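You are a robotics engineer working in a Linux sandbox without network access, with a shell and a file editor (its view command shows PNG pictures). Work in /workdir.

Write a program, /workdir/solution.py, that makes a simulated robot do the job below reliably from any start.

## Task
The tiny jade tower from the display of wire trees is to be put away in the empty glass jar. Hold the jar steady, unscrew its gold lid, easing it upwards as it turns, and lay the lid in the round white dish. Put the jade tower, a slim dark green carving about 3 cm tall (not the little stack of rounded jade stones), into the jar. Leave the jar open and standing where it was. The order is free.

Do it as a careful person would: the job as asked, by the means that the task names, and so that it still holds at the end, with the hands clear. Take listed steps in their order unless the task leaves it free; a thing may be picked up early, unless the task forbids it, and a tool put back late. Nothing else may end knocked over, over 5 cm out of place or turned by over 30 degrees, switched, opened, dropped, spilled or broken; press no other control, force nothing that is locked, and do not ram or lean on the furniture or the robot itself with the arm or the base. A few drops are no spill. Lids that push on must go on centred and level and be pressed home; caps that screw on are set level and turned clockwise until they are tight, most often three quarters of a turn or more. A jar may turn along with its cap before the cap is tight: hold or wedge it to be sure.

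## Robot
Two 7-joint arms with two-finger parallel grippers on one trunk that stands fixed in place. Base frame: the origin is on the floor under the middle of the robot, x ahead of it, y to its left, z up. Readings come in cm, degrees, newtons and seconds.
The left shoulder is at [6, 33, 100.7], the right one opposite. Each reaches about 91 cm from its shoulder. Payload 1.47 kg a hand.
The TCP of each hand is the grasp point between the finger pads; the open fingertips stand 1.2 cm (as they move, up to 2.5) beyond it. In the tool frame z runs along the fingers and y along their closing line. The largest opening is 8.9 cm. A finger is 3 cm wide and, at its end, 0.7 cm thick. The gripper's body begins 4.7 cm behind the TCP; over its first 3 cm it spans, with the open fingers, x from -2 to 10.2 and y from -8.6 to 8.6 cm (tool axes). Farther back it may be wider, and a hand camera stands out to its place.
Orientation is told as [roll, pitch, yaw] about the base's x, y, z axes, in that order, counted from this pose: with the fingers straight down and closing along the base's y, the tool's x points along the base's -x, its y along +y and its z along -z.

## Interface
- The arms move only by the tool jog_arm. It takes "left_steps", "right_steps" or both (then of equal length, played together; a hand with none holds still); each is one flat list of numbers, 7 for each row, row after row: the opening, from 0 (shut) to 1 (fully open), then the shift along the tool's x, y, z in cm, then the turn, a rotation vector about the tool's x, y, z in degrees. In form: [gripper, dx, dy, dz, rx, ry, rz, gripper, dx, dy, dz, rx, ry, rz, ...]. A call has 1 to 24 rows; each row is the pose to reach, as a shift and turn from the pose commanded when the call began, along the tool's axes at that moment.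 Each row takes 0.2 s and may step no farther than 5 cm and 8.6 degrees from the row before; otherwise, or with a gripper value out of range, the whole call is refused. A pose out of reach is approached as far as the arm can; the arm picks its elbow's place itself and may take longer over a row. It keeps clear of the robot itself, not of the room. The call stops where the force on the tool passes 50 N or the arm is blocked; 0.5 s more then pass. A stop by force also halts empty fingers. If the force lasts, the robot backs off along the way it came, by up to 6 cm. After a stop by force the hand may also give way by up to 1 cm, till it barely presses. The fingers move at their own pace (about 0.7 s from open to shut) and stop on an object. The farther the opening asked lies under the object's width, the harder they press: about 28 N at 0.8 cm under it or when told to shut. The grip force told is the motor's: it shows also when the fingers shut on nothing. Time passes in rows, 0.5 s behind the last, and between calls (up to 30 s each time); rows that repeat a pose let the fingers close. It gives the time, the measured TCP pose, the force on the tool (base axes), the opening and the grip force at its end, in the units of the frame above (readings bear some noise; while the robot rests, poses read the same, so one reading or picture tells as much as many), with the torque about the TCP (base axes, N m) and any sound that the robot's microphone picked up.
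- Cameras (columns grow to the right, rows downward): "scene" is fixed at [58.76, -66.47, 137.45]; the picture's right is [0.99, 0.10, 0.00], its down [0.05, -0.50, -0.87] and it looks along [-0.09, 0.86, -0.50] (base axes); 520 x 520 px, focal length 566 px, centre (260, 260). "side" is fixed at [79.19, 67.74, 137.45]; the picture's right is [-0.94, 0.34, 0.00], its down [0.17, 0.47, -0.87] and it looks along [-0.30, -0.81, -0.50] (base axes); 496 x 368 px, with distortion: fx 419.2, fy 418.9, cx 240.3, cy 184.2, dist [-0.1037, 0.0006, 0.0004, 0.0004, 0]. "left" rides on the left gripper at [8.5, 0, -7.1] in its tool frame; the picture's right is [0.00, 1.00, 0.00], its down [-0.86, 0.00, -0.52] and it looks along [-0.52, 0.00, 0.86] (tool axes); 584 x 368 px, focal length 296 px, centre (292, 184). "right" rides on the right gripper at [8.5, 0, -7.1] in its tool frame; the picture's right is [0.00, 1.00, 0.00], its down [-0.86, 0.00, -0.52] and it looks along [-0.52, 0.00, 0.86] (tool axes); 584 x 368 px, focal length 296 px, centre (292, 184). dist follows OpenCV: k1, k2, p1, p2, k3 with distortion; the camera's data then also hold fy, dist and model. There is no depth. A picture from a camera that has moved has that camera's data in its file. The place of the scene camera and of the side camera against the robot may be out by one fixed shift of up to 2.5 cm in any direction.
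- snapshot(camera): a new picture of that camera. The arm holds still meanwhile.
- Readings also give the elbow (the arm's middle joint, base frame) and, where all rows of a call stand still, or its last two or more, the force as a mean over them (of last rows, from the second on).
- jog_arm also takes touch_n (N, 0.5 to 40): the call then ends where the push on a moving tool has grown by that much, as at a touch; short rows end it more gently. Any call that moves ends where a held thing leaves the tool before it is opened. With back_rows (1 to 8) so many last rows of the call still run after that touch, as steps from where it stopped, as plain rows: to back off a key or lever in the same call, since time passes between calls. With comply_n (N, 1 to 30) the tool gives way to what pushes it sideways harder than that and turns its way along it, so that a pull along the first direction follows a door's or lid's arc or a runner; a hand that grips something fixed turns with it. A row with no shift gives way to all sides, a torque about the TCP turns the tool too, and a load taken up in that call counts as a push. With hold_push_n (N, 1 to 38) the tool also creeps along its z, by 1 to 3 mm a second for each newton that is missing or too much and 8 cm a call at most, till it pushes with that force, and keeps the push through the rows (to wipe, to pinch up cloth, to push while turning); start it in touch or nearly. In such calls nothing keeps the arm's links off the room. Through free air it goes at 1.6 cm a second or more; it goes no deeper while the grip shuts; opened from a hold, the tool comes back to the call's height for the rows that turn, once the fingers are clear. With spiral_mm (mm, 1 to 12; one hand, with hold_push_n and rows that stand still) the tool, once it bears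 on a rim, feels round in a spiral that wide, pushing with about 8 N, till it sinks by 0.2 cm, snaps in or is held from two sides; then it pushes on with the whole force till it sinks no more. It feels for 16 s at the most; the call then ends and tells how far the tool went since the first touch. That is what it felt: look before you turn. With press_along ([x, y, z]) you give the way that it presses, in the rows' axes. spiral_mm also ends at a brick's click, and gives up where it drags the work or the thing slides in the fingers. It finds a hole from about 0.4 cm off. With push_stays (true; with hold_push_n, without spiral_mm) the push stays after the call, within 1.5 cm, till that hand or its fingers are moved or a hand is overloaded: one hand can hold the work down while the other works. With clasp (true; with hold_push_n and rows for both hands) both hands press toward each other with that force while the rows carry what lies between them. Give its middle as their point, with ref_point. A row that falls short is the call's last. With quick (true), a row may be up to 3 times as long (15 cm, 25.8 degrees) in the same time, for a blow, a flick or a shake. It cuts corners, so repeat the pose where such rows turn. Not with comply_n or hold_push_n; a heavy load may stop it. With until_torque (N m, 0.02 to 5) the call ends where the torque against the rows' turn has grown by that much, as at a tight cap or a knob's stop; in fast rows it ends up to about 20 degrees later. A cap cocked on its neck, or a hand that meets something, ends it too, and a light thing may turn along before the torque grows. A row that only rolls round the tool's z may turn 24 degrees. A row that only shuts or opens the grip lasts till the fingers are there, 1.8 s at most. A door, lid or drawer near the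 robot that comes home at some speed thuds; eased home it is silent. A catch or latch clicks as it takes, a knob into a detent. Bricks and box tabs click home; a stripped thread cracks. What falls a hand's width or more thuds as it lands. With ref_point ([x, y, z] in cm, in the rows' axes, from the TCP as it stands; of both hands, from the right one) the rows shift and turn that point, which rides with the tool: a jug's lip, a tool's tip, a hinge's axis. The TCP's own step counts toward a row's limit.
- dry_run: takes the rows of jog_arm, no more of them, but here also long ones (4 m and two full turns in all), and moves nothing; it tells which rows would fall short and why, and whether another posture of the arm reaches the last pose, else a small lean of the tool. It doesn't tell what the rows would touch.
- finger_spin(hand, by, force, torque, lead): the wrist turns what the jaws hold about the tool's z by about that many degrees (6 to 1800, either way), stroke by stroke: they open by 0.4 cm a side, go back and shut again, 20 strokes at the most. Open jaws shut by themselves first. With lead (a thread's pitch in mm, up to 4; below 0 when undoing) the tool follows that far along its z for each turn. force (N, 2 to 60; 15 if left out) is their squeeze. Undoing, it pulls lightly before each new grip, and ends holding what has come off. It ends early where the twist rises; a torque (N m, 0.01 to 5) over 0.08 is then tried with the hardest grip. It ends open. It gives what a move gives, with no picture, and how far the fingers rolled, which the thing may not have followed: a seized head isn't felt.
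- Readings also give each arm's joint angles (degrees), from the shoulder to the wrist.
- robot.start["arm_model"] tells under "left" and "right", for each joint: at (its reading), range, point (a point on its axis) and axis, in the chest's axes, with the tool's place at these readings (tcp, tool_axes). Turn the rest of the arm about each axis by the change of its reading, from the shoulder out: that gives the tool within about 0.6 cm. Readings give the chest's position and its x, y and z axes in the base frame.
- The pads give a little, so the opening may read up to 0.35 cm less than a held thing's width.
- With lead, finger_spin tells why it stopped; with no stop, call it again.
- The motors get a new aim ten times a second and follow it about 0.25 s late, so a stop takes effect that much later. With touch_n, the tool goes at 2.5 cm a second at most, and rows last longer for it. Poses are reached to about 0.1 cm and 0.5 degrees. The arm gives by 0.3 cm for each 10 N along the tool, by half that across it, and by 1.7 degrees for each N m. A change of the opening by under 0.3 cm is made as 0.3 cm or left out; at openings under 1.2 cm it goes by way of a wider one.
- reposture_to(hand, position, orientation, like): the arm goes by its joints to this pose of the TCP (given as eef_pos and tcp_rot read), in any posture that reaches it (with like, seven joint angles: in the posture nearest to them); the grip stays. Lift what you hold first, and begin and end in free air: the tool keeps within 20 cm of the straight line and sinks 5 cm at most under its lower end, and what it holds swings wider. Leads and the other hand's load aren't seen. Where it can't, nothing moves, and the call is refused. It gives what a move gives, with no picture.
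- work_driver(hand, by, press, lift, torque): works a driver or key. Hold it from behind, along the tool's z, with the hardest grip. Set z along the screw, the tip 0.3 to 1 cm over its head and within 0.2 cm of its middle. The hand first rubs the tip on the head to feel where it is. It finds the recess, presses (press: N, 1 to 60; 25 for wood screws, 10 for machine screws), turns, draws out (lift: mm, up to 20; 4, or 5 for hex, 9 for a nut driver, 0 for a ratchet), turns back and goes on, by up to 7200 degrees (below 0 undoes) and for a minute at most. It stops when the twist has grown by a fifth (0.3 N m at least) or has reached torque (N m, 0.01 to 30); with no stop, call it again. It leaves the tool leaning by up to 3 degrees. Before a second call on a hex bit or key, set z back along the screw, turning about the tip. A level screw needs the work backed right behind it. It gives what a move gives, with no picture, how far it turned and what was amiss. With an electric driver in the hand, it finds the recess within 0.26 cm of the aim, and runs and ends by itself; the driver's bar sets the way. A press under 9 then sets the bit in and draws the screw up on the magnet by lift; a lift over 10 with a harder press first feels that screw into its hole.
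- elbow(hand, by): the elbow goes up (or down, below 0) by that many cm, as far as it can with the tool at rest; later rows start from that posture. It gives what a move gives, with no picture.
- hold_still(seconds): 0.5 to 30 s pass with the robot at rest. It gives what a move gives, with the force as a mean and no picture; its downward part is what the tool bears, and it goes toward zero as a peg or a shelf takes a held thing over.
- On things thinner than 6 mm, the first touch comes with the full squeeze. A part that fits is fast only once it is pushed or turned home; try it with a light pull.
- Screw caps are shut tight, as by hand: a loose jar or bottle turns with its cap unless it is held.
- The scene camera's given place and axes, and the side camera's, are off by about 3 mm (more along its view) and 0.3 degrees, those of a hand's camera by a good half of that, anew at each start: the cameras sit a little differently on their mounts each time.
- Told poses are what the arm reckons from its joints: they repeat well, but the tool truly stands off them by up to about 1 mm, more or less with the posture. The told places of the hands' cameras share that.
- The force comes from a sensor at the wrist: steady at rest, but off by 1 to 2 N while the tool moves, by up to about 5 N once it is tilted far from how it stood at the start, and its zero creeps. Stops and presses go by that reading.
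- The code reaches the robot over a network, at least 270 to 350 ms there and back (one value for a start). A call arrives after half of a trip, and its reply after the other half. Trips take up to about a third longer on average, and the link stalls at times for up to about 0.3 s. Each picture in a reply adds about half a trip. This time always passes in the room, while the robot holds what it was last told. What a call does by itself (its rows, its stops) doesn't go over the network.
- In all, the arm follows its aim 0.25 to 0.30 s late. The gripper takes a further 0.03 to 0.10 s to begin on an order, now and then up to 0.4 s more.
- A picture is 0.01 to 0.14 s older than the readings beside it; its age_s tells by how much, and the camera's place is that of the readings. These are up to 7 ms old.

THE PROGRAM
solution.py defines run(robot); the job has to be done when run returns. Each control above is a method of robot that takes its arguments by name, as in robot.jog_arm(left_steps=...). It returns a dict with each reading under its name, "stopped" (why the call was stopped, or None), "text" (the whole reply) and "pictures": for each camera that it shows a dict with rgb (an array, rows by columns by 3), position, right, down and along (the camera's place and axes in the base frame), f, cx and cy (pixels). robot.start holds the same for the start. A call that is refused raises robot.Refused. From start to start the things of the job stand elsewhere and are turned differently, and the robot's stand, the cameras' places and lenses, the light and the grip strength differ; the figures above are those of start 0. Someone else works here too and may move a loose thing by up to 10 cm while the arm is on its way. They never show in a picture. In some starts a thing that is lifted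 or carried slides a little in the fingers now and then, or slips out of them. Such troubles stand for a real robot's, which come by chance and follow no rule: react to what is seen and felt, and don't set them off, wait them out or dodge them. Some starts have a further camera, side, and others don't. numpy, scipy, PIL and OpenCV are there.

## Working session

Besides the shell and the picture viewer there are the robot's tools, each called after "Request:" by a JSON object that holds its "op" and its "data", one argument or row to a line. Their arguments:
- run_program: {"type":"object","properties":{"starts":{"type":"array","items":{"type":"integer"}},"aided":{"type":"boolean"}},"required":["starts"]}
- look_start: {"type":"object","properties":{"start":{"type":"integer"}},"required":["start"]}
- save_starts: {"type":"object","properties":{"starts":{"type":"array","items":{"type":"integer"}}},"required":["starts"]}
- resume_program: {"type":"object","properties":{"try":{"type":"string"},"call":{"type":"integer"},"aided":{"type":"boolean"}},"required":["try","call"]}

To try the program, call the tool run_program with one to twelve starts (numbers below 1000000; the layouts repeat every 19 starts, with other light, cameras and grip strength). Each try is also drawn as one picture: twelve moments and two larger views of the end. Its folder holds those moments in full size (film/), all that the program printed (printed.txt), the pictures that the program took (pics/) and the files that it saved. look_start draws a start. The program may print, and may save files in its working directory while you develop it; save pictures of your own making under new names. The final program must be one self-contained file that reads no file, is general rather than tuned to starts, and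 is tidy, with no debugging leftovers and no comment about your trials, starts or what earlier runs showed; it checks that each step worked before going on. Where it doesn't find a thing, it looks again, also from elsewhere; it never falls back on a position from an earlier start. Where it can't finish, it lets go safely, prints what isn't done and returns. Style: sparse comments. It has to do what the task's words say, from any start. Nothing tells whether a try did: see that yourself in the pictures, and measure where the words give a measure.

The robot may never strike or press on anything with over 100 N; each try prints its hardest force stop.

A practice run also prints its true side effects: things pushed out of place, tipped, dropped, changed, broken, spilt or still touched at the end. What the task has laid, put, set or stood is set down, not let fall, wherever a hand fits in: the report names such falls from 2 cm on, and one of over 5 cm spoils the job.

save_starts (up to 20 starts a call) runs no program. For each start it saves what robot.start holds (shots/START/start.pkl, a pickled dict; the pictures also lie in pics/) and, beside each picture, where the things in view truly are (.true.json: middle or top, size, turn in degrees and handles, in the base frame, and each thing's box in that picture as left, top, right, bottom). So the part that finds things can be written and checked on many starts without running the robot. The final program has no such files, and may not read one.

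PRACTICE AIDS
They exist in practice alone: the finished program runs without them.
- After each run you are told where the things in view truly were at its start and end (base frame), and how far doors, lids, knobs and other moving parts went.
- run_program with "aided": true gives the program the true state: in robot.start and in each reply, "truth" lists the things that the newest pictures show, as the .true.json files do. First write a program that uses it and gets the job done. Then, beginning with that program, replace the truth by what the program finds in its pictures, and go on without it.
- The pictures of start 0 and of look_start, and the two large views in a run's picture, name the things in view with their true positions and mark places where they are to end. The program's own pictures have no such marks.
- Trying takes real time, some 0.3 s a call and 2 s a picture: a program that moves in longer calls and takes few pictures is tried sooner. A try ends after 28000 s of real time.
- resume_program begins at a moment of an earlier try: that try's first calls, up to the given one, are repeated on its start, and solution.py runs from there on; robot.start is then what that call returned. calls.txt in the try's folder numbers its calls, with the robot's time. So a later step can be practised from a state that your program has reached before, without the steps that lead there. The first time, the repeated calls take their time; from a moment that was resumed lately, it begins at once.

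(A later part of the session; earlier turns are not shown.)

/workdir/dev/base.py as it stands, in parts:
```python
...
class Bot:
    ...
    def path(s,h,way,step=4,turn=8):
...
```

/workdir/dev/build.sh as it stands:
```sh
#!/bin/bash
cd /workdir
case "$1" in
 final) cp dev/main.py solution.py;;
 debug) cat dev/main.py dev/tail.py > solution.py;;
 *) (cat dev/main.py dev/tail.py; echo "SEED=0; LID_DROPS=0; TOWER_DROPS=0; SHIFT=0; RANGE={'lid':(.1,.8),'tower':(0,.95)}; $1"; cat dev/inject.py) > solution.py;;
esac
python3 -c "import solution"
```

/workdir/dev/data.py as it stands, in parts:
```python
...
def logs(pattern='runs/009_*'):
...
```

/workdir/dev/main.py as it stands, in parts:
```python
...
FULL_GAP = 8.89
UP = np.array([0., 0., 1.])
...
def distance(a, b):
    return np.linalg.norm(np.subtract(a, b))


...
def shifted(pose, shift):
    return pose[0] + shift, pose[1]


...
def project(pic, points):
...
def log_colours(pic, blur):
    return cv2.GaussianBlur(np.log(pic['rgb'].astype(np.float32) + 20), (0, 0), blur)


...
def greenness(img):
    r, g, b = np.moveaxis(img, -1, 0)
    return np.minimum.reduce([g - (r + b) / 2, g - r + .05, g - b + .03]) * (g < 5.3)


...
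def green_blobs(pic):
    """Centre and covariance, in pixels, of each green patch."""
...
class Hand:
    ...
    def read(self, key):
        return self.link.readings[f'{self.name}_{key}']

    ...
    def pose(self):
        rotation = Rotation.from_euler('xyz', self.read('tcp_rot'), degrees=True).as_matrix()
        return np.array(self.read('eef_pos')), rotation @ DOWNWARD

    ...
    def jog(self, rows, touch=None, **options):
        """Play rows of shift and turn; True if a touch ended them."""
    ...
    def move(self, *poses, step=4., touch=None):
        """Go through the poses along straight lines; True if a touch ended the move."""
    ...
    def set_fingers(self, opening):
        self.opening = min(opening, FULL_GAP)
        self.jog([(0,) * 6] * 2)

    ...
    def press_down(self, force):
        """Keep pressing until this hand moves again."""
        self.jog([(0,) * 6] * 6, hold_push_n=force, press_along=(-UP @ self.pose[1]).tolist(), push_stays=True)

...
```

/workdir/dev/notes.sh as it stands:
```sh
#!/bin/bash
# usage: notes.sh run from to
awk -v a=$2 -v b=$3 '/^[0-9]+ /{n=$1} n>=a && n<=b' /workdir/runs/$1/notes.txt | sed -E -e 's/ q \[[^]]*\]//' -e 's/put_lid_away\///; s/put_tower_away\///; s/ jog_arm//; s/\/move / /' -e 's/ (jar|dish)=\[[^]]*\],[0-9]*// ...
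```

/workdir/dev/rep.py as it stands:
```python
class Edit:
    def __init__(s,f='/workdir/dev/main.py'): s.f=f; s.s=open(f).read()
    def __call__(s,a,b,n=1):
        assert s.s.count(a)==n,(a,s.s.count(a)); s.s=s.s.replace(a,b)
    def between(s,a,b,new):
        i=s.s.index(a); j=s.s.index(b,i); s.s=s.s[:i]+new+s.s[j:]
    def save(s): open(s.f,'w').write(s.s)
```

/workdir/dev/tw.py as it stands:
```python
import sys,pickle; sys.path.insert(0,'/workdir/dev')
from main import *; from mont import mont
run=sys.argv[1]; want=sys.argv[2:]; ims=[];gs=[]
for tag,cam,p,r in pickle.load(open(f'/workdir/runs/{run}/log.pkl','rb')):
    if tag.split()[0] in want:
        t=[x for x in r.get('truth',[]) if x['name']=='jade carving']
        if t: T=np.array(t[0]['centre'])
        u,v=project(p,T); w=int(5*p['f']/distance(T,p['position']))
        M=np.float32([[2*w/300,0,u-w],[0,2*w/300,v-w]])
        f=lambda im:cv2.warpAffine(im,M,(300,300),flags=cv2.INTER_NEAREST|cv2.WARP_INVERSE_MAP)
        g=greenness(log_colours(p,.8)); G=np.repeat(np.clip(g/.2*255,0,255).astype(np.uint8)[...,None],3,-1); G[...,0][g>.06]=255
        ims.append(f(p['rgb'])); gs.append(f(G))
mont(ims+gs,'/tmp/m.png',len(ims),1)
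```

Request:
{"op": "run_program", "data": {
  "starts": [20,56,57,60],
  "aided": true
}}

```text
start 20: the program ran to its end; ended at 154 s after 77 calls; force stops 0; side effects: none; picture: runs/016_start20/film.png
truly, at the start (base frame, cm): empty bead jar middle [46.9, 26.9, 82.6], turned -99.0 degrees; bead dish middle [56.5, 45.0, 80.6], turned -114.0 degrees; jade carving middle [77.0, -5.8, 85.4], turned -90.0 degrees; lid of the empty bead jar middle [46.9, 26.9, 86.9], turned -99.0 degrees; bead lavender pot middle [75.7, 2.3, 83.3], turned -90.0 degrees; white pitted pebble middle [76.8, -5.9, 82.2], turned -90.0 degrees; amber chip tree middle [79.4, 8.1, 86.2], turned -90.0 degrees; garnet chip tree middle [76.2, 15.9, 82.1], turned -90.0 degrees; coiled wire willow middle [79.7, -7.9, 90.3], turned -90.0 degrees
truly, at the end (base frame, cm): empty bead jar middle [47.0, 27.2, 82.6], turned -99.0 degrees; bead dish middle [56.5, 45.0, 80.6], turned -114.0 degrees; jade carving middle [45.6, 27.5, 80.0], turned -62.0 degrees; lid of the empty bead jar middle [56.6, 45.0, 79.4], turned -176.0 degrees; trailing bead plant middle [75.3, 55.3, 83.7], turned -90.0 degrees; flat copper tree middle [75.8, 43.9, 82.1], turned -90.0 degrees; white pitted pebble middle [76.8, -5.9, 82.2], turned -90.0 degrees; lacy copper tree middle [80.1, 66.1, 84.6], turned -90.0 degrees; coiled wire willow middle [79.7, -7.9, 90.3], turned -90.0 degrees; mixed chip tree middle [86.0, 53.3, 84.3], turned -90.0 degrees; little copper tree middle [76.1, 34.6, 82.0], turned -90.0 degrees; bead lavender pot middle [75.7, 2.3, 83.3], turned -90.0 degrees
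Done: the lid is in the dish and the tower in the jar.

start 56: the program ran to its end; ended at 152 s after 77 calls; force stops 0; side effects: none; picture: runs/016_start56/film.png
truly, at the start (base frame, cm): empty bead jar middle [47.6, -13.1, 82.6], turned -150.0 degrees; bead dish middle [45.4, 27.8, 80.6], turned 141.0 degrees; jade carving middle [77.0, -10.8, 85.4], turned -90.0 degrees; lid of the empty bead jar middle [47.6, -13.1, 86.9], turned -150.0 degrees; garnet chip tree middle [76.2, 10.9, 82.1], turned -90.0 degrees
truly, at the end (base frame, cm): empty bead jar middle [47.4, -13.0, 82.6], turned -144.0 degrees; bead dish middle [45.2, 27.8, 80.6], turned 141.0 degrees; jade carving middle [47.6, -12.8, 79.0], turned -142.0 degrees; trailing bead plant middle [75.3, 50.3, 83.7], turned -90.0 degrees; lid of the empty bead jar middle [45.3, 27.8, 79.4], turned 131.0 degrees; white pitted pebble middle [76.8, -10.9, 82.2], turned -90.0 degrees; flat copper tree middle [75.8, 38.9, 82.1], turned -90.0 degrees; coiled wire willow middle [79.7, -12.9, 90.3], turned -90.0 degrees; bead lavender pot middle [75.7, -2.7, 83.3], turned -90.0 degrees
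Done: the lid is in the dish and the tower in the jar.

start 57: the program ran to its end; ended at 153 s after 77 calls; force stops 0; side effects: none; picture: runs/016_start57/film.png
truly, at the start (base frame, cm): empty bead jar middle [61.3, -8.2, 82.6], turned 67.0 degrees; bead dish middle [61.8, 18.7, 80.6], turned -165.0 degrees; jade carving middle [77.0, -5.8, 85.4], turned -90.0 degrees; lid of the empty bead jar middle [61.3, -8.2, 86.9], turned 67.0 degrees
truly, at the end (base frame, cm): empty bead jar middle [61.5, -8.1, 82.6], turned 67.0 degrees; bead dish middle [61.7, 18.7, 80.6], turned -165.0 degrees; jade carving middle [62.0, -9.1, 79.0], turned -148.0 degrees; trailing bead plant middle [75.3, 55.3, 83.7], turned -90.0 degrees; flat copper tree middle [75.8, 43.9, 82.1], turned -90.0 degrees; lacy copper tree middle [80.1, 66.1, 84.6], turned -90.0 degrees; white pitted pebble middle [76.8, -5.9, 82.2], turned -90.0 degrees; coiled wire willow middle [79.7, -7.9, 90.3], turned -90.0 degrees; mixed chip tree middle [86.0, 53.3, 84.3], turned -90.0 degrees; little copper tree middle [76.1, 34.6, 82.0], turned -90.0 degrees; bead lavender pot middle [75.7, 2.3, 83.3], turned -90.0 degrees
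Done: the lid is in the dish and the tower in the jar.

start 60: the program ran to its end; ended at 146 s after 77 calls; force stops 0; side effects: none; picture: runs/016_start60/film.png
truly, at the start (base frame, cm): empty bead jar middle [53.1, 0.9, 82.6], turned -83.0 degrees; bead dish middle [67.4, 24.3, 80.6], turned -95.0 degrees; jade carving middle [82.0, -5.8, 85.4], turned -90.0 degrees; lid of the empty bead jar middle [53.1, 0.9, 86.9], turned -83.0 degrees
truly, at the end (base frame, cm): empty bead jar middle [53.1, 1.0, 82.6], turned -82.0 degrees; bead dish middle [67.3, 24.2, 80.6], turned -96.0 degrees; jade carving middle [52.0, 1.2, 79.0], turned -82.0 degrees; flat copper tree middle [80.8, 43.9, 82.1], turned -90.0 degrees
Done: the lid is in the dish and the tower in the jar.
```

```bash
cd /workdir; python3 - <<'E'
import pickle
for run in('016_start20','016_start56','016_start57','016_start60'):
  print(run)
  for tag,cam,p,r in pickle.load(open(f'/workdir/runs/{run}/log.pkl','rb')):
    t=[x for x in r.get('truth',[]) if x['name']=='empty bead jar']
    if t and 7<int(tag.split()[0])<42: print('  ',tag[:34],t[0]['centre'],t[0]['tilt'],r['right_eef_pos'],r['right_tcp_rot'],r['right_contact_force'],r['right_torque'])
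E
dev/notes.sh 016_start56 9 50 170 | sed -e 's/unscrew\/unscrew/u/; s/ lid=.*//' | grep -v "set_fingers l"
```

```text
016_start20
   12 put_lid_away/unscrew [47.0, 27.1, 82.7] 0 [47.0, 26.64, 83.21] [0.6, 81.1, -96.3] [-1.5, -5.1, 8.7] [0.85, 0.09, 0.07]
   36 put_lid_away/lay_lid/approach [47.0, 27.2, 82.7] 0 [47.02, 26.66, 83.19] [1.8, 81.2, -95.3] [-0.4, -3.1, 9.2] [0.91, -0.09, 0.03]
   38 put_lid_away/lay_lid/approach [47.0, 27.2, 82.7] 0 [47.02, 26.66, 83.19] [1.9, 81.3, -95.2] [-0.5, -3.7, 8.5] [0.91, 0.0, -0.03]
016_start56
   12 put_lid_away/unscrew [47.6, -13.0, 82.7] 0 [47.2, -13.56, 83.27] [-1.5, 80.5, -122.4] [-2.3, 0.0, 8.2] [0.26, -0.01, 0.03]
   36 put_lid_away/lay_lid/approach [47.6, -13.0, 82.7] 0 [47.27, -13.51, 83.27] [-1.1, 80.7, -122.0] [-1.2, 0.7, 8.7] [0.23, -0.06, -0.04]
   38 put_lid_away/lay_lid/approach [47.6, -13.0, 82.7] 0 [47.27, -13.51, 83.27] [-1.0, 80.7, -122.0] [-0.9, 0.3, 9.6] [0.23, -0.03, -0.01]
016_start57
   12 put_lid_away/unscrew [61.4, -8.1, 82.7] 0 [60.94, -8.9, 83.15] [-1.0, 81.2, -129.2] [-1.1, -2.8, 9.9] [0.6, -0.29, 0.39]
   36 put_lid_away/lay_lid/approach [61.5, -8.1, 82.7] 0 [60.99, -8.91, 83.15] [-0.3, 81.4, -128.6] [0.0, -2.6, 9.7] [0.57, -0.31, 0.3]
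   38 put_lid_away/lay_lid/approach [61.5, -8.1, 82.7] 0 [60.99, -8.9, 83.15] [-0.3, 81.4, -128.6] [0.2, -2.5, 9.1] [0.61, -0.32, 0.3]
016_start60
   12 put_lid_away/unscrew [53.1, 1.0, 82.6] 0 [52.72, 0.38, 83.22] [-0.8, 81.0, -118.2] [-1.7, -1.1, 9.2] [0.17, 0.02, 0.11]
   36 put_lid_away/lay_lid/approach [53.1, 1.0, 82.7] 0 [52.77, 0.41, 83.19] [-0.1, 81.0, -117.5] [-0.7, -1.3, 10.2] [0.24, -0.07, 0.06]
   38 put_lid_away/lay_lid/approach [53.1, 1.0, 82.7] 0 [52.77, 0.41, 83.19] [-0.1, 81.0, -117.4] [-0.3, -1.3, 10.5] [0.19, -0.01, 0.08]
9 t=26.0 unscrew/press_down r [47.17, -13.57, 83.27] [-1.6, 80.4, -122.5] gap 6.16 F [-5.2, -1.2, 12.1] 
10 t=30.1 unscrew/travel l [42.51, -7.08, 99.48] [-0.3, 0.3, -155.7] gap 7.2 F [0.5, 0.1, 0.0] 
11 t=31.6 unscrew l [47.52, -13.05, 94.84] [0.2, -0.2, -156.1] gap 7.2 F [0.2, -0.1, 0.6] 
12 t=31.6 snapshot unscrew left  tower=[77.0, -10.8, 85.4],0
      match: jar 0.84 [ 47.5  -13.    87.65]
13 t=35.5 unscrew l [47.46, -12.95, 88.57] [0.1, -0.2, -156.1] gap 7.2 F [0.3, 0.1, 0.3] 
15 t=39.5 unscrew l [47.56, -12.97, 88.68] [0.2, -0.1, -86.0] gap 5.21 F [1.7, -0.2, -0.3] 
16 t=40.9 unscrew l [47.56, -12.97, 88.68] [0.1, -0.1, -86.1] gap 5.21 F [1.4, -0.9, -1.7] STOP 3 the force on the tool change
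17 t=42.0 unscrew l [47.56, -12.97, 88.68] [0.1, -0.1, -86.1] gap 5.21 F [1.3, -0.5, -0.7] 
19 t=46.5 unscrew l [47.46, -12.99, 88.58] [-0.4, 0.0, -156.2] gap 6.4 F [0.0, -0.2, -0.3] 
21 t=50.3 unscrew l [47.54, -13.01, 88.76] [-0.3, 0.0, -85.9] gap 5.21 F [2.1, -2.9, -1.4] 
22 t=51.9 unscrew l [47.55, -12.98, 88.76] [-0.3, 0.1, -86.0] gap 5.21 F [1.8, -1.5, -1.0] STOP 4 the force on the tool change
23 t=53.0 unscrew l [47.55, -12.98, 88.76] [-0.3, 0.1, -86.0] gap 5.21 F [1.5, -1.3, -0.7] 
25 t=57.3 unscrew l [47.52, -13.11, 88.79] [-0.1, 0.2, -156.3] gap 6.37 F [0.6, -0.2, 0.3] 
27 t=61.1 unscrew l [47.57, -13.04, 88.85] [-0.1, 0.0, -85.8] gap 5.24 F [2.1, -0.9, -0.1] 
28 t=62.6 unscrew l [47.57, -13.04, 88.85] [-0.1, 0.0, -86.0] gap 5.24 F [2.5, -1.3, 0.0] STOP 3 the force on the tool change
29 t=63.7 unscrew l [47.57, -13.04, 88.85] [-0.1, 0.0, -86.0] gap 5.24 F [2.9, -1.5, -0.3] 
31 t=68.2 unscrew l [47.52, -13.02, 88.89] [0.1, 0.2, -155.8] gap 6.44 F [0.0, -0.5, -0.3] 
33 t=72.0 unscrew l [47.55, -13.04, 88.96] [0.2, 0.1, -85.6] gap 5.24 F [0.8, -1.5, 0.0] 
34 t=75.1 unscrew l [47.47, -13.07, 91.74] [0.2, 0.1, -85.8] gap 5.24 F [-0.1, 0.2, 0.0] 
35 t=78.4 lay_lid/approach/travel l [45.69, 28.06, 91.78] [0.1, 0.1, -85.8] gap 5.24 F [0.1, -0.1, 0.2] 
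36 t=78.4 snapshot lay_lid/approach left  tower=[77.0, -10.8, 85.4],0
      match: dish 0.62 [45.4 27.8 83.1]
37 t=81.6 lay_lid/approach l [45.44, 27.79, 87.49] [0.5, -0.1, -85.8] gap 5.24 F [0.0, -0.1, 0.2] 
38 t=81.6 snapshot lay_lid/approach left  tower=[77.0, -10.8, 85.4],0
      match: dish 0.45 [45.4 27.8 83.1]
39 t=87.4 lay_lid l [45.37, 27.8, 81.91] [0.1, 0.1, -85.8] gap 5.24 F [0.3, -0.4, 0.5] STOP 21 the force on the tool change
40 t=88.5 lay_lid l [45.36, 27.79, 82.0] [0.1, 0.1, -85.9] gap 5.24 F [0.1, -0.1, -0.2] 
42 t=91.6 lay_lid/rise l [45.35, 27.79, 97.04] [0.2, 0.1, -85.8] gap 5.97 F [0.1, -0.5, 0.0] 
43 t=93.0 lid_in_dish/overlook/approach/travel l [45.79, 22.29, 95.87] [0.1, 0.2, -85.9] gap 8.83 F [0.4, 0.1, -0.3] 
44 t=93.0 snapshot lid_in_dish/overlook/approach left  tower=[77.0, -10.8, 85.4],0
      match: dish 0.67 [45.25 27.85 83.1 ]
      match: lid 0.86 [45.3 27.9 80.2]
45 t=94.7 withdraw/back_off/rise l [45.85, 22.28, 97.05] [0.2, 0.1, -85.8] gap 8.83 F [0.6, -0.5, -0.4] 
46 t=97.4 withdraw/park/travel l [48.01, 56.04, 105.91] [-0.2, -0.1, -95.3] gap 8.83 F [0.6, -0.5, -0.2] 
47 t=99.1 withdraw/release_jar/set_fingers r [47.16, -13.58, 82.79] [-0.5, 80.2, -121.4] gap 8.87 F [-0.1, 0.4, 0.1] 
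48 t=101.1 withdraw/release_jar r [42.18, -22.27, 96.2] [-0.6, 80.1, -121.7] gap 8.87 F [-0.1, 0.5, -0.4] 
49 t=103.9 withdraw/park r [47.97, -1.95, 103.01] [-1.0, 79.8, -120.0] gap 8.87 F [-0.3, 0.1, 0.3] 
50 t=108.4 reposture_to withdraw/park/swing r [45.97, -20.04, 105.94] [0.1, -15.1, -5.0] gap 8.87 F [0.2, 0.2, 0.2] 
```

```bash
cd /workdir; cat > /tmp/e.py <<'E'
import sys; sys.path.insert(0,'/workdir/dev')
from rep import Edit
rep=Edit()
rep('''        self.jog([(0,) * 6] * 6, hold_push_n=force, press_along''','''        force = max(1., force + self.read('contact_force')[2])
        self.jog([(0,) * 6] * 6, hold_push_n=force, press_along''')
rep("right.press_down(10)","right.press_down(7)")
rep.between("            slid = (self.right.pose[0] - pose[0])","            self.right.set_fingers(FULL_GAP)",'''            if self.right.opening < FULL_GAP:
                # Ease off the push, then slide the jar back to where it was gripped.
                eased = shifted(self.right.pose, .35 * UP)
                slid = (eased[0] - pose[0]) * (1, 1, 0)
                self.right.move(eased, shifted(eased, -slid), step=.5)
                self.jar.at = self.jar.at - slid
''')
rep.save()
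E
python3 /tmp/e.py; dev/build.sh debug
cat > dev/summ.py <<'E'
import sys,glob,pickle,re,numpy as np
for d in sorted(glob.glob(f'/workdir/runs/{sys.argv[1]}_*'),key=lambda s:int(s.split('start')[-1])):
    N=open(d+'/notes.txt').read().splitlines(); print(d.split('_')[-1],open(d+'/printed.txt').read().replace('\n',' | ')[:300])
    for l in N:
        if 'left the too' in l or 'REFUSED' in l: print('     ',re.sub(r' [qF] \[[^]]*\]','',l)[:200])
E
```

```text
(no output)
```

Request:
{"op": "run_program", "data": {
  "starts": [100,101,102,103,104,105,106,107,108,109,110,111],
  "aided": true
}}

```text
start 100: the program ran to its end; ended at 574 s after 345 calls; force stops 0; side effects: none; picture: runs/017_start100/film.png
truly, at the start (base frame, cm): empty bead jar middle [40.4, 27.3, 82.6], turned -1.0 degrees; bead dish middle [48.1, 46.9, 80.6], turned 163.0 degrees; jade carving middle [77.0, -0.8, 85.4], turned -90.0 degrees; lid of the empty bead jar middle [40.4, 27.3, 86.9], turned -1.0 degrees
truly, at the end (base frame, cm): empty bead jar middle [40.3, 27.3, 82.6], turned 0.0 degrees; bead dish middle [48.0, 46.7, 80.6], turned 162.0 degrees; jade carving middle [53.0, 15.5, 79.6], turned -149.0 degrees; lid of the empty bead jar middle [48.0, 46.7, 79.4], turned -81.0 degrees; trailing bead plant middle [75.3, 60.3, 83.7], turned -90.0 degrees; flat copper tree middle [75.8, 48.9, 82.1], turned -90.0 degrees; little copper tree middle [76.1, 39.6, 82.0], turned -90.0 degrees; lacy copper tree middle [80.1, 71.1, 84.6], turned -90.0 degrees; white pitted pebble middle [76.8, -0.9, 82.2], turned -90.0 degrees; mixed chip tree middle [86.0, 58.3, 84.3], turned -90.0 degrees; small bead plant middle [74.2, 31.4, 81.5], turned -90.0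 degrees; coiled wire willow middle [79.7, -2.9, 90.3], turned -90.0 degrees
Problem: the right hand lost what it held.
Problem: the tower could not be approached.
Problem: the tower could not be approached.
Problem: the tower could not be approached.
Problem: the tower could not be approached.
Problem: the tower could not be approached.
Not done: the tower is not in the jar.

start 101: the program ran to its end; ended at 164 s after 80 calls; force stops 0; side effects: none; picture: runs/017_start101/film.png
truly, at the start (base frame, cm): empty bead jar middle [65.6, 2.4, 82.6], turned -34.0 degrees; bead dish middle [48.1, 25.6, 80.6], turned 40.0 degrees; jade carving middle [77.0, -5.8, 85.4], turned -90.0 degrees; lid of the empty bead jar middle [65.6, 2.4, 86.9], turned -34.0 degrees
truly, at the end (base frame, cm): empty bead jar middle [65.6, 2.3, 82.6], turned -35.0 degrees; bead dish middle [48.0, 25.6, 80.6], turned 40.0 degrees; jade carving middle [64.4, 3.3, 80.0], turned -89.0 degrees; trailing bead plant middle [75.3, 55.3, 83.7], turned -90.0 degrees; flat copper tree middle [75.8, 43.9, 82.1], turned -90.0 degrees; lid of the empty bead jar middle [48.0, 25.6, 79.4], turned -115.0 degrees; white pitted pebble middle [76.8, -5.9, 82.2], turned -90.0 degrees; lacy copper tree middle [80.1, 66.1, 84.6], turned -90.0 degrees; coiled wire willow middle [79.7, -7.9, 90.3], turned -90.0 degrees; mixed chip tree middle [86.0, 53.3, 84.3], turned -90.0 degrees; little copper tree middle [76.1, 34.6, 82.0], turned -90.0 degrees; bead lavender pot middle [75.7, 2.3, 83.3], turned -90.0 degrees
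Done: the lid is in the dish and the tower in the jar.

start 102: the program ran to its end; ended at 143 s after 78 calls; force stops 0; side effects: none; picture: runs/017_start102/film.png
truly, at the start (base frame, cm): empty bead jar middle [41.3, 14.8, 82.6], turned 112.0 degrees; bead dish middle [55.6, 33.2, 80.6], turned -49.0 degrees; jade carving middle [77.0, -5.8, 85.4], turned -90.0 degrees; lid of the empty bead jar middle [41.3, 14.8, 86.9], turned 112.0 degrees
truly, at the end (base frame, cm): empty bead jar middle [41.3, 14.8, 82.6], turned 111.0 degrees; bead dish middle [55.9, 33.2, 80.6], turned -48.0 degrees; jade carving middle [40.1, 15.3, 80.0], turned -67.0 degrees; lid of the empty bead jar middle [55.9, 33.3, 79.4], turned 34.0 degrees; trailing bead plant middle [75.3, 55.3, 83.7], turned -90.0 degrees; flat copper tree middle [75.8, 43.9, 82.1], turned -90.0 degrees; lacy copper tree middle [80.1, 66.1, 84.6], turned -90.0 degrees; white pitted pebble middle [76.8, -5.9, 82.2], turned -90.0 degrees; mixed chip tree middle [86.0, 53.3, 84.3], turned -90.0 degrees; coiled wire willow middle [79.7, -7.9, 90.3], turned -90.0 degrees; little copper tree middle [76.1, 34.6, 82.0], turned -90.0 degrees
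Done: the lid is in the dish and the tower in the jar.

start 103: the program ran to its end; ended at 146 s after 78 calls; force stops 0; side effects: none; picture: runs/017_start103/film.png
truly, at the start (base frame, cm): empty bead jar middle [55.0, 11.2, 82.6], turned 28.0 degrees; bead dish middle [62.7, 42.7, 80.6], turned -111.0 degrees; jade carving middle [82.0, -5.8, 85.4], turned -90.0 degrees; lid of the empty bead jar middle [55.0, 11.2, 86.9], turned 28.0 degrees
truly, at the end (base frame, cm): empty bead jar middle [55.1, 10.9, 82.6], turned 26.0 degrees; bead dish middle [62.3, 42.6, 80.6], turned -111.0 degrees; jade carving middle [55.3, 12.4, 80.1], turned -84.0 degrees; lid of the empty bead jar middle [62.3, 42.6, 79.4], turned -51.0 degrees; trailing bead plant middle [80.3, 55.3, 83.7], turned -90.0 degrees; flat copper tree middle [80.8, 43.9, 82.1], turned -90.0 degrees
Done: the lid is in the dish and the tower in the jar.

start 104: the program ran to its end; ended at 161 s after 81 calls; force stops 0; side effects: none; picture: runs/017_start104/film.png
truly, at the start (base frame, cm): empty bead jar middle [58.3, 25.1, 82.6], turned -102.0 degrees; bead dish middle [49.3, 45.8, 80.6], turned -17.0 degrees; jade carving middle [77.0, -0.8, 85.4], turned -90.0 degrees; lid of the empty bead jar middle [58.3, 25.1, 86.9], turned -102.0 degrees; white pitted pebble middle [76.8, -0.9, 82.2], turned -90.0 degrees; bead lavender pot middle [75.7, 7.3, 83.3], turned -90.0 degrees; coiled wire willow middle [79.7, -2.9, 90.3], turned -90.0 degrees; amber chip tree middle [79.4, 13.1, 86.2], turned -90.0 degrees; small bead plant middle [74.2, 31.4, 81.5], turned -90.0 degrees
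truly, at the end (base frame, cm): empty bead jar middle [58.3, 25.0, 82.6], turned -103.0 degrees; bead dish middle [49.3, 45.8, 80.6], turned -17.0 degrees; jade carving middle [57.9, 25.4, 79.0], turned -119.0 degrees; lid of the empty bead jar middle [49.2, 45.7, 79.4], turned -179.0 degrees; trailing bead plant middle [75.3, 60.3, 83.7], turned -90.0 degrees; flat copper tree middle [75.8, 48.9, 82.1], turned -90.0 degrees; little copper tree middle [76.1, 39.6, 82.0], turned -90.0 degrees; lacy copper tree middle [80.1, 71.1, 84.6], turned -90.0 degrees; mixed chip tree middle [86.0, 58.3, 84.3], turned -90.0 degrees; white pitted pebble middle [76.8, -0.9, 82.2], turned -90.0 degrees; small bead plant middle [74.2, 31.4, 81.5], turned -90.0 degrees; coiled wire willow middle [79.7, -2.9, 90.3], turned -90.0 degrees
Done: the lid is in the dish and the tower in the jar.

start 105: the program ran to its end; ended at 144 s after 78 calls; force stops 0; side effects: none; picture: runs/017_start105/film.png
truly, at the start (base frame, cm): empty bead jar middle [41.3, 21.5, 82.6], turned -100.0 degrees; bead dish middle [47.2, 43.9, 80.6], turned -147.0 degrees; jade carving middle [77.0, -10.8, 85.4], turned -90.0 degrees; lid of the empty bead jar middle [41.3, 21.5, 86.9], turned -100.0 degrees; bead lavender pot middle [75.7, -2.7, 83.3], turned -90.0 degrees; amber chip tree middle [79.4, 3.1, 86.2], turned -90.0 degrees; white pitted pebble middle [76.8, -10.9, 82.2], turned -90.0 degrees; garnet chip tree middle [76.2, 10.9, 82.1], turned -90.0 degrees; coiled wire willow middle [79.7, -12.9, 90.3], turned -90.0 degrees; black chip tree middle [82.6, 16.3, 83.8], turned -90.0 degrees; small bead plant middle [74.2, 21.4, 81.5], turned -90.0 degrees
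truly, at the end (base frame, cm): empty bead jar middle [41.3, 21.5, 82.6], turned -101.0 degrees; bead dish middle [47.1, 43.9, 80.6], turned -147.0 degrees; jade carving middle [40.4, 21.9, 79.0], turned -146.0 degrees; lid of the empty bead jar middle [47.2, 43.8, 79.4], turned 174.0 degrees; trailing bead plant middle [75.3, 50.3, 83.7], turned -90.0 degrees; white pitted pebble middle [76.8, -10.9, 82.2], turned -90.0 degrees; flat copper tree middle [75.8, 38.9, 82.1], turned -90.0 degrees; coiled wire willow middle [79.7, -12.9, 90.3], turned -90.0 degrees; bead lavender pot middle [75.7, -2.7, 83.3], turned -90.0 degrees
Done: the lid is in the dish and the tower in the jar.

start 106: the program ran to its end; ended at 154 s after 78 calls; force stops 0; side effects: none; picture: runs/017_start106/film.png
truly, at the start (base frame, cm): empty bead jar middle [53.2, -2.6, 82.6], turned 18.0 degrees; bead dish middle [47.9, 46.9, 80.6], turned 143.0 degrees; jade carving middle [77.0, -5.8, 85.4], turned -90.0 degrees; lid of the empty bead jar middle [53.2, -2.6, 86.9], turned 18.0 degrees
truly, at the end (base frame, cm): empty bead jar middle [53.1, -2.7, 82.6], turned 15.0 degrees; bead dish middle [47.8, 46.8, 80.6], turned 143.0 degrees; jade carving middle [52.1, -1.7, 80.0], turned -84.0 degrees; lid of the empty bead jar middle [47.8, 46.8, 79.4], turned -63.0 degrees; trailing bead plant middle [75.3, 55.3, 83.7], turned -90.0 degrees; flat copper tree middle [75.8, 43.9, 82.1], turned -90.0 degrees; lacy copper tree middle [80.1, 66.1, 84.6], turned -90.0 degrees; white pitted pebble middle [76.8, -5.9, 82.2], turned -90.0 degrees; coiled wire willow middle [79.7, -7.9, 90.3], turned -90.0 degrees; mixed chip tree middle [86.0, 53.3, 84.3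], turned -90.0 degrees; little copper tree middle [76.1, 34.6, 82.0], turned -90.0 degrees; bead lavender pot middle [75.7, 2.3, 83.3], turned -90.0 degrees
Done: the lid is in the dish and the tower in the jar.

start 107: the program ran to its end; ended at 149 s after 77 calls; force stops 0; side effects: none; picture: runs/017_start107/film.png
truly, at the start (base frame, cm): empty bead jar middle [43.0, 2.5, 82.6], turned 168.0 degrees; bead dish middle [45.1, 48.0, 80.6], turned 21.0 degrees; jade carving middle [77.0, -5.8, 85.4], turned -90.0 degrees; lid of the empty bead jar middle [43.0, 2.5, 86.9], turned 168.0 degrees
truly, at the end (base frame, cm): empty bead jar middle [42.9, 2.4, 82.6], turned 168.0 degrees; bead dish middle [45.0, 48.0, 80.6], turned 21.0 degrees; jade carving middle [43.0, 2.7, 79.0], turned -126.0 degrees; lid of the empty bead jar middle [45.0, 48.0, 79.4], turned 88.0 degrees; trailing bead plant middle [75.3, 55.3, 83.7], turned -90.0 degrees; flat copper tree middle [75.8, 43.9, 82.1], turned -90.0 degrees; lacy copper tree middle [80.1, 66.1, 84.6], turned -90.0 degrees; white pitted pebble middle [76.8, -5.9, 82.2], turned -90.0 degrees; coiled wire willow middle [79.7, -7.9, 90.3], turned -90.0 degrees; mixed chip tree middle [86.0, 53.3, 84.3], turned -90.0 degrees; little copper tree middle [76.1, 34.6, 82.0], turned -90.0 degrees; bead lavender pot middle [75.7, 2.3, 83.3], turned -90.0 degrees
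Done: the lid is in the dish and the tower in the jar.

start 108: the program ran to its end; ended at 159 s after 78 calls; force stops 0; side effects: none; picture: runs/017_start108/film.png
truly, at the start (base frame, cm): empty bead jar middle [63.6, 15.6, 82.6], turned -138.0 degrees; bead dish middle [50.8, 27.8, 80.6], turned 1.0 degrees; jade carving middle [82.0, -0.8, 85.4], turned -90.0 degrees; lid of the empty bead jar middle [63.6, 15.6, 86.9], turned -138.0 degrees
truly, at the end (base frame, cm): empty bead jar middle [63.4, 15.7, 82.6], turned -134.0 degrees; bead dish middle [50.5, 27.7, 80.6], turned 1.0 degrees; jade carving middle [62.6, 14.5, 79.9], turned -73.0 degrees; lid of the empty bead jar middle [50.5, 27.7, 79.4], turned 141.0 degrees; trailing bead plant middle [80.3, 60.3, 83.7], turned -90.0 degrees; flat copper tree middle [80.8, 48.9, 82.1], turned -90.0 degrees
Done: the lid is in the dish and the tower in the jar.

start 109: the program ran to its end; ended at 156 s after 77 calls; force stops 0; side effects: none; picture: runs/017_start109/film.png
truly, at the start (base frame, cm): empty bead jar middle [55.6, -3.5, 82.6], turned -109.0 degrees; bead dish middle [46.4, 53.8, 80.6], turned 92.0 degrees; jade carving middle [77.0, -0.8, 85.4], turned -90.0 degrees; lid of the empty bead jar middle [55.6, -3.5, 86.9], turned -109.0 degrees
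truly, at the end (base frame, cm): empty bead jar middle [55.6, -3.5, 82.6], turned -108.0 degrees; bead dish middle [46.2, 53.8, 80.6], turned 92.0 degrees; jade carving middle [56.2, -4.7, 79.9], turned -98.0 degrees; lid of the empty bead jar middle [46.1, 53.8, 79.4], turned 172.0 degrees; trailing bead plant middle [75.3, 60.3, 83.7], turned -90.0 degrees; flat copper tree middle [75.8, 48.9, 82.1], turned -90.0 degrees; little copper tree middle [76.1, 39.6, 82.0], turned -90.0 degrees; lacy copper tree middle [80.1, 71.1, 84.6], turned -90.0 degrees; mixed chip tree middle [86.0, 58.3, 84.3], turned -90.0 degrees; white pitted pebble middle [76.8, -0.9, 82.2], turned -90.0 degrees; small bead plant middle [74.2, 31.4, 81.5], turned -90.0 degrees; coiled wire willow middle [79.7, -2.9, 90.3], turned -90.0 degrees
Done: the lid is in the dish and the tower in the jar.

start 110: the program ran to its end; ended at 153 s after 78 calls; force stops 0; side effects: none; picture: runs/017_start110/film.png
truly, at the start (base frame, cm): empty bead jar middle [50.9, 11.4, 82.6], turned -161.0 degrees; bead dish middle [59.0, 30.8, 80.6], turned -165.0 degrees; jade carving middle [77.0, -5.8, 85.4], turned -90.0 degrees; lid of the empty bead jar middle [50.9, 11.4, 86.9], turned -161.0 degrees
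truly, at the end (base frame, cm): empty bead jar middle [51.1, 11.2, 82.6], turned -162.0 degrees; bead dish middle [58.9, 30.8, 80.6], turned -164.0 degrees; jade carving middle [50.5, 12.7, 80.1], turned -65.0 degrees; trailing bead plant middle [75.3, 55.3, 83.7], turned -90.0 degrees; lid of the empty bead jar middle [58.9, 30.7, 79.4], turned 118.0 degrees; flat copper tree middle [75.8, 43.9, 82.1], turned -90.0 degrees; lacy copper tree middle [80.1, 66.1, 84.6], turned -90.0 degrees; white pitted pebble middle [76.8, -5.9, 82.2], turned -90.0 degrees; mixed chip tree middle [86.0, 53.3, 84.3], turned -90.0 degrees; coiled wire willow middle [79.7, -7.9, 90.3], turned -90.0 degrees; little copper tree middle [76.1, 34.6, 82.0], turned -90.0 degrees
Done: the lid is in the dish and the tower in the jar.

start 111: the program ran to its end; ended at 151 s after 78 calls; force stops 0; side effects: none; picture: runs/017_start111/film.png
truly, at the start (base frame, cm): empty bead jar middle [54.5, 12.5, 82.6], turned -169.0 degrees; bead dish middle [61.2, 26.2, 80.6], turned -50.0 degrees; jade carving middle [82.0, -0.8, 85.4], turned -90.0 degrees; lid of the empty bead jar middle [54.5, 12.5, 86.9], turned -169.0 degrees
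truly, at the end (base frame, cm): empty bead jar middle [54.5, 12.4, 82.6], turned -170.0 degrees; bead dish middle [61.1, 26.2, 80.6], turned -50.0 degrees; jade carving middle [54.8, 12.6, 79.0], turned -106.0 degrees; trailing bead plant middle [80.3, 60.3, 83.7], turned -90.0 degrees; lid of the empty bead jar middle [61.0, 26.1, 79.4], turned 110.0 degrees; flat copper tree middle [80.8, 48.9, 82.1], turned -90.0 degrees
Done: the lid is in the dish and the tower in the jar.
```

```bash
cd /workdir; python3 dev/summ.py 017 | head -3; dev/notes.sh 017_start100 68 100 170 | sed -e 's/approach\/approach/app/; s/ lid=.*//' | cut -c1-160 | head -56
```

```text
start100 Problem: the right hand lost what it held. | Problem: the tower could not be approached. | Problem: the tower could not be approached. | Problem: the tower could not be approached. | Problem: the tower could not be approached. | Problem: the tower could not be approached. | Not done: the tower is no
      69 t=129.9 jog_arm put_tower_away/drop_tower/approach/travel/move r [47.4, 19.19, 94.63] [-0.4, -33.0, 29.5] gap 0.0 stopped in row 9 (right hand): the held thing left the tool; the commanded pose is 
start101 Done: the lid is in the dish and the tower in the jar. | 
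68 t=127.3 pick_tower/back_off/rise r [68.89, -0.78, 93.31] [0.2, -32.7, 0.0] gap 1.29 F [0.3, 0.0, -0.1] 
69 t=129.9 drop_tower/approach/travel r [47.4, 19.19, 94.63] [-0.4, -33.0, 29.5] gap 0.0 F [0.5, 0.0, 0.3] STOP 9 the held thing left the tool
70 t=130.9 withdraw/back_off/rise r [47.39, 19.2, 94.92] [-0.3, -33.0, 29.5] gap 0.0 F [0.5, -0.4, 0.3] 
71 t=134.0 withdraw/park/travel r [45.99, -20.03, 106.09] [0.2, -15.2, -5.0] gap 8.88 F [0.4, 0.0, 0.0] 
72 t=137.7 find_tower/views_of/travel l [36.62, 20.44, 95.09] [-0.1, -10.1, -32.4] gap 8.88 F [-0.1, 0.2, 0.1] 
73 t=137.7 snapshot find_tower/views_of left  tower=[53.0, 15.5, 79.6],0
74 t=140.8 find_tower/views_of/travel l [47.24, 29.92, 94.95] [0.1, -10.1, -63.2] gap 8.88 F [-0.1, 0.1, 0.2] 
75 t=140.8 snapshot find_tower/views_of left  tower=[53.0, 15.5, 79.6],0
      find: True [52.8  15.34 79.52] [0. 0. 1.]
76 t=143.8 pick_tower/approach/make_way_for/park/travel l [48.17, 56.04, 106.11] [-0.2, 0.0, -95.3] gap 8.88 F [0.0, 0.5, 0.0] 
77 t=146.6 pick_tower/approach/travel r [44.72, 15.37, 91.36] [0.0, -32.9, 0.0] gap 3.0 F [1.0, -0.3, 0.6] 
78 t=146.6 snapshot pick_tower/approach right  tower=[53.0, 15.5, 79.6],0
      sight: True
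79 t=151.8 pick_tower/approach r [48.0, 15.32, 82.22] [0.1, -32.9, 0.0] gap 3.0 F [0.1, -0.1, 0.4] 
80 t=151.8 snapshot pick_tower/approach right  tower=[53.0, 15.5, 79.6],0
      sight: False
81 t=153.7 pick_tower/approach/back_off/rise r [47.98, 15.25, 91.24] [0.0, -32.8, 0.2] gap 3.0 F [0.2, -0.3, 0.0] 
82 t=155.7 pick_tower/approach/find_tower/views_of/travel r [46.42, 6.7, 95.08] [0.1, -10.0, 27.8] gap 8.84 F [0.2, 0.1, 0.4] 
83 t=155.7 snapshot pick_tower/approach/find_tower/views_of right  tower=[53.0, 15.5, 79.6],0
84 t=157.8 pick_tower/approach/find_tower/views_of/travel r [42.26, 17.96, 94.95] [-0.3, -10.0, 11.9] gap 8.84 F [-0.2, -0.3, 0.3] 
85 t=157.8 snapshot pick_tower/approach/find_tower/views_of right  tower=[53.0, 15.5, 79.6],0
      find: True [53.03 15.46 79.45] [0. 0. 1.]
86 t=160.7 pick_tower/approach/travel r [44.97, 15.39, 91.3] [0.5, -33.3, -0.1] gap 3.04 F [0.6, -0.1, 0.0] 
87 t=160.7 snapshot pick_tower/approach right  tower=[53.0, 15.5, 79.6],0
      sight: True
88 t=166.6 pick_tower/approach r [48.23, 15.46, 82.22] [-0.1, -33.2, 0.2] gap 3.04 F [0.4, 0.0, 0.4] 
89 t=166.6 snapshot pick_tower/approach right  tower=[53.0, 15.5, 79.6],0
      sight: False
90 t=168.5 pick_tower/approach/back_off/rise r [48.28, 15.42, 91.25] [-0.3, -32.7, 0.0] gap 3.04 F [0.4, -0.1, 0.2] 
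91 t=170.6 pick_tower/approach/find_tower/views_of/travel r [46.65, 6.72, 95.02] [-0.1, -10.3, 28.2] gap 8.88 F [0.2, -0.1, 0.2] 
92 t=170.6 snapshot pick_tower/approach/find_tower/views_of right  tower=[53.0, 15.5, 79.6],0
93 t=172.8 pick_tower/approach/find_tower/views_of/travel r [42.49, 18.12, 94.95] [0.0, -9.7, 11.7] gap 8.88 F [0.3, 0.3, 0.1] 
94 t=172.8 snapshot pick_tower/approach/find_tower/views_of right  tower=[53.0, 15.5, 79.6],0
      find: True [53.03 15.47 79.49] [0. 0. 1.]
95 t=174.9 pick_tower/approach/travel r [44.89, 15.52, 91.43] [0.1, -33.0, 0.2] gap 3.0 F [0.1, -0.3, 0.5] 
96 t=174.9 snapshot pick_tower/approach right  tower=[53.0, 15.5, 79.6],0
      sight: True
97 t=180.1 pick_tower/approach r [48.43, 15.42, 82.19] [0.0, -32.9, -0.1] gap 3.0 F [0.3, 0.0, 0.3] 
98 t=180.1 snapshot pick_tower/approach right  tower=[53.0, 15.5, 79.6],0
      sight: False
99 t=182.0 pick_tower/approach/back_off/rise r [48.35, 15.3, 91.3] [0.0, -32.9, -0.2] gap 3.0 F [0.4, -0.1, 0.1] 
100 t=183.8 pick_tower/approach/find_tower/views_of/travel r [46.56, 6.95, 95.05] [0.1, -10.2, 28.3] gap 8.84 F [0.4, 0.0, 0.2] 
```

```bash
cd /workdir; python3 dev/tw.py 017_start100 78 80 83 89 98; python3 - <<'E'
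import sys,pickle; sys.path.insert(0,'/workdir/dev')
from main import *
for tag,cam,p,r in pickle.load(open('/workdir/runs/017_start100/log.pkl','rb')):
    if tag.split()[0] in('78','80','89'):
        T=np.array([53,15.5,79.6]); s=p['f']/distance(T,p['position'])
        print(tag,project(p,T),s,[(np.round(a),np.round(distance(a,project(p,T))/s,2)) for a,c in green_blobs(p)])
E
```

```text
78 put_tower_away/pick_tower/approach [291.51380882 140.8650828 ] 12.633359849421089 [(array([291., 141.]), np.float64(0.05)), (array([405., 240.]), np.float64(11.9))]
80 put_tower_away/pick_tower/approach [294.57524389 244.90040905] 17.965292744302722 [(array([430., 308.]), np.float64(8.32))]
89 put_tower_away/pick_tower/approach [292.05430548 243.03854571] 18.2343385233632 [(array([429., 304.]), np.float64(8.21)), (array([258., 317.]), np.float64(4.46))]
```

View /tmp/m.png

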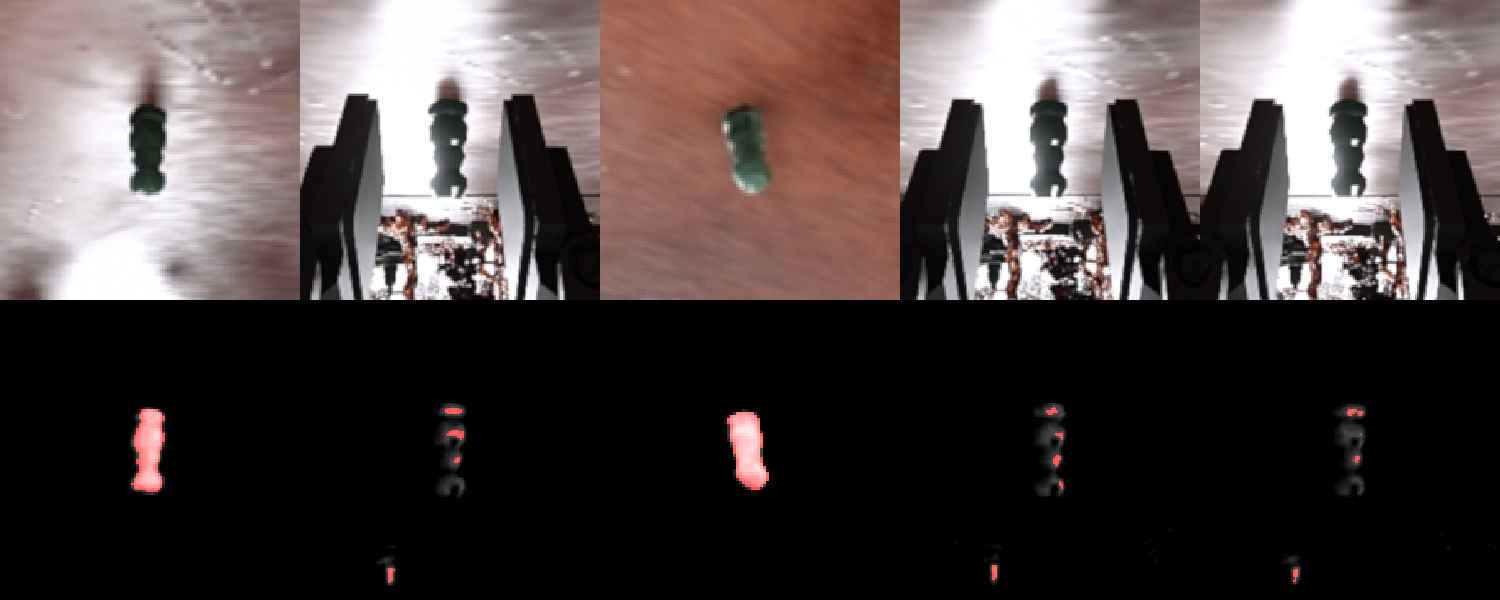

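```bash
cd /workdir; cat > /tmp/s.py <<'E'
import sys,pickle,glob; sys.path.insert(0,'/workdir/dev')
from main import *; from data import logs,TOW
rng=np.random.default_rng(0); P=[];N=[]
for pat in('runs/01[0-7]_*',):
  for s,tag,cam,p,r,K in logs(pat):
    if not tag.endswith('approach') or 'pick_tower' not in tag or TOW not in K or K[TOW]['tilt']>10: continue
    T=np.array(K[TOW]['centre']); 
    if distance(T,p['position'])>28: continue
    g=greenness(log_colours(p,.8))
    def val(c):
        u,v=np.float32(project(p,c+np.outer(np.linspace(-1.2,1.2,13),UP))).T
        return np.median(cv2.remap(g,u[None],v[None],cv2.INTER_LINEAR))
    P.append((min(val(T+(0,d,0)) for d in(-.25,0,.25)),s,tag.split()[0]))
    N+=[val(T+(rng.uniform(-3,3),sg*rng.uniform(1.3,6),0)) for sg in(-1,1,-1,1)]
P.sort(); print(len(P),[(round(float(a),3),b,c) for a,b,c in P[:60:3]]); print(np.percentile([a for a,_,_ in P],[25,50])); print(np.percentile(N,[50,90,97,99,100]))
E
python3 /tmp/s.py
```

```text
178 [(-0.068, 52, '67'), (0.009, 100, '321'), (0.01, 100, '116'), (0.012, 100, '107'), (0.013, 100, '339'), (0.013, 100, '98'), (0.014, 100, '274'), (0.016, 100, '200'), (0.017, 100, '80'), (0.02, 26, '144'), (0.032, 26, '214'), (0.041, 26, '109'), (0.054, 31, '62'), (0.061, 57, '62'), (0.063, 13, '82'), (0.07, 13, '79'), (0.075, 0, '81'), (0.085, 3, '79'), (0.091, 28, '66'), (0.098, 105, '63')]
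[0.06934479 0.1159372 ]
[-0.04751164  0.          0.          0.          0.00509156]
```

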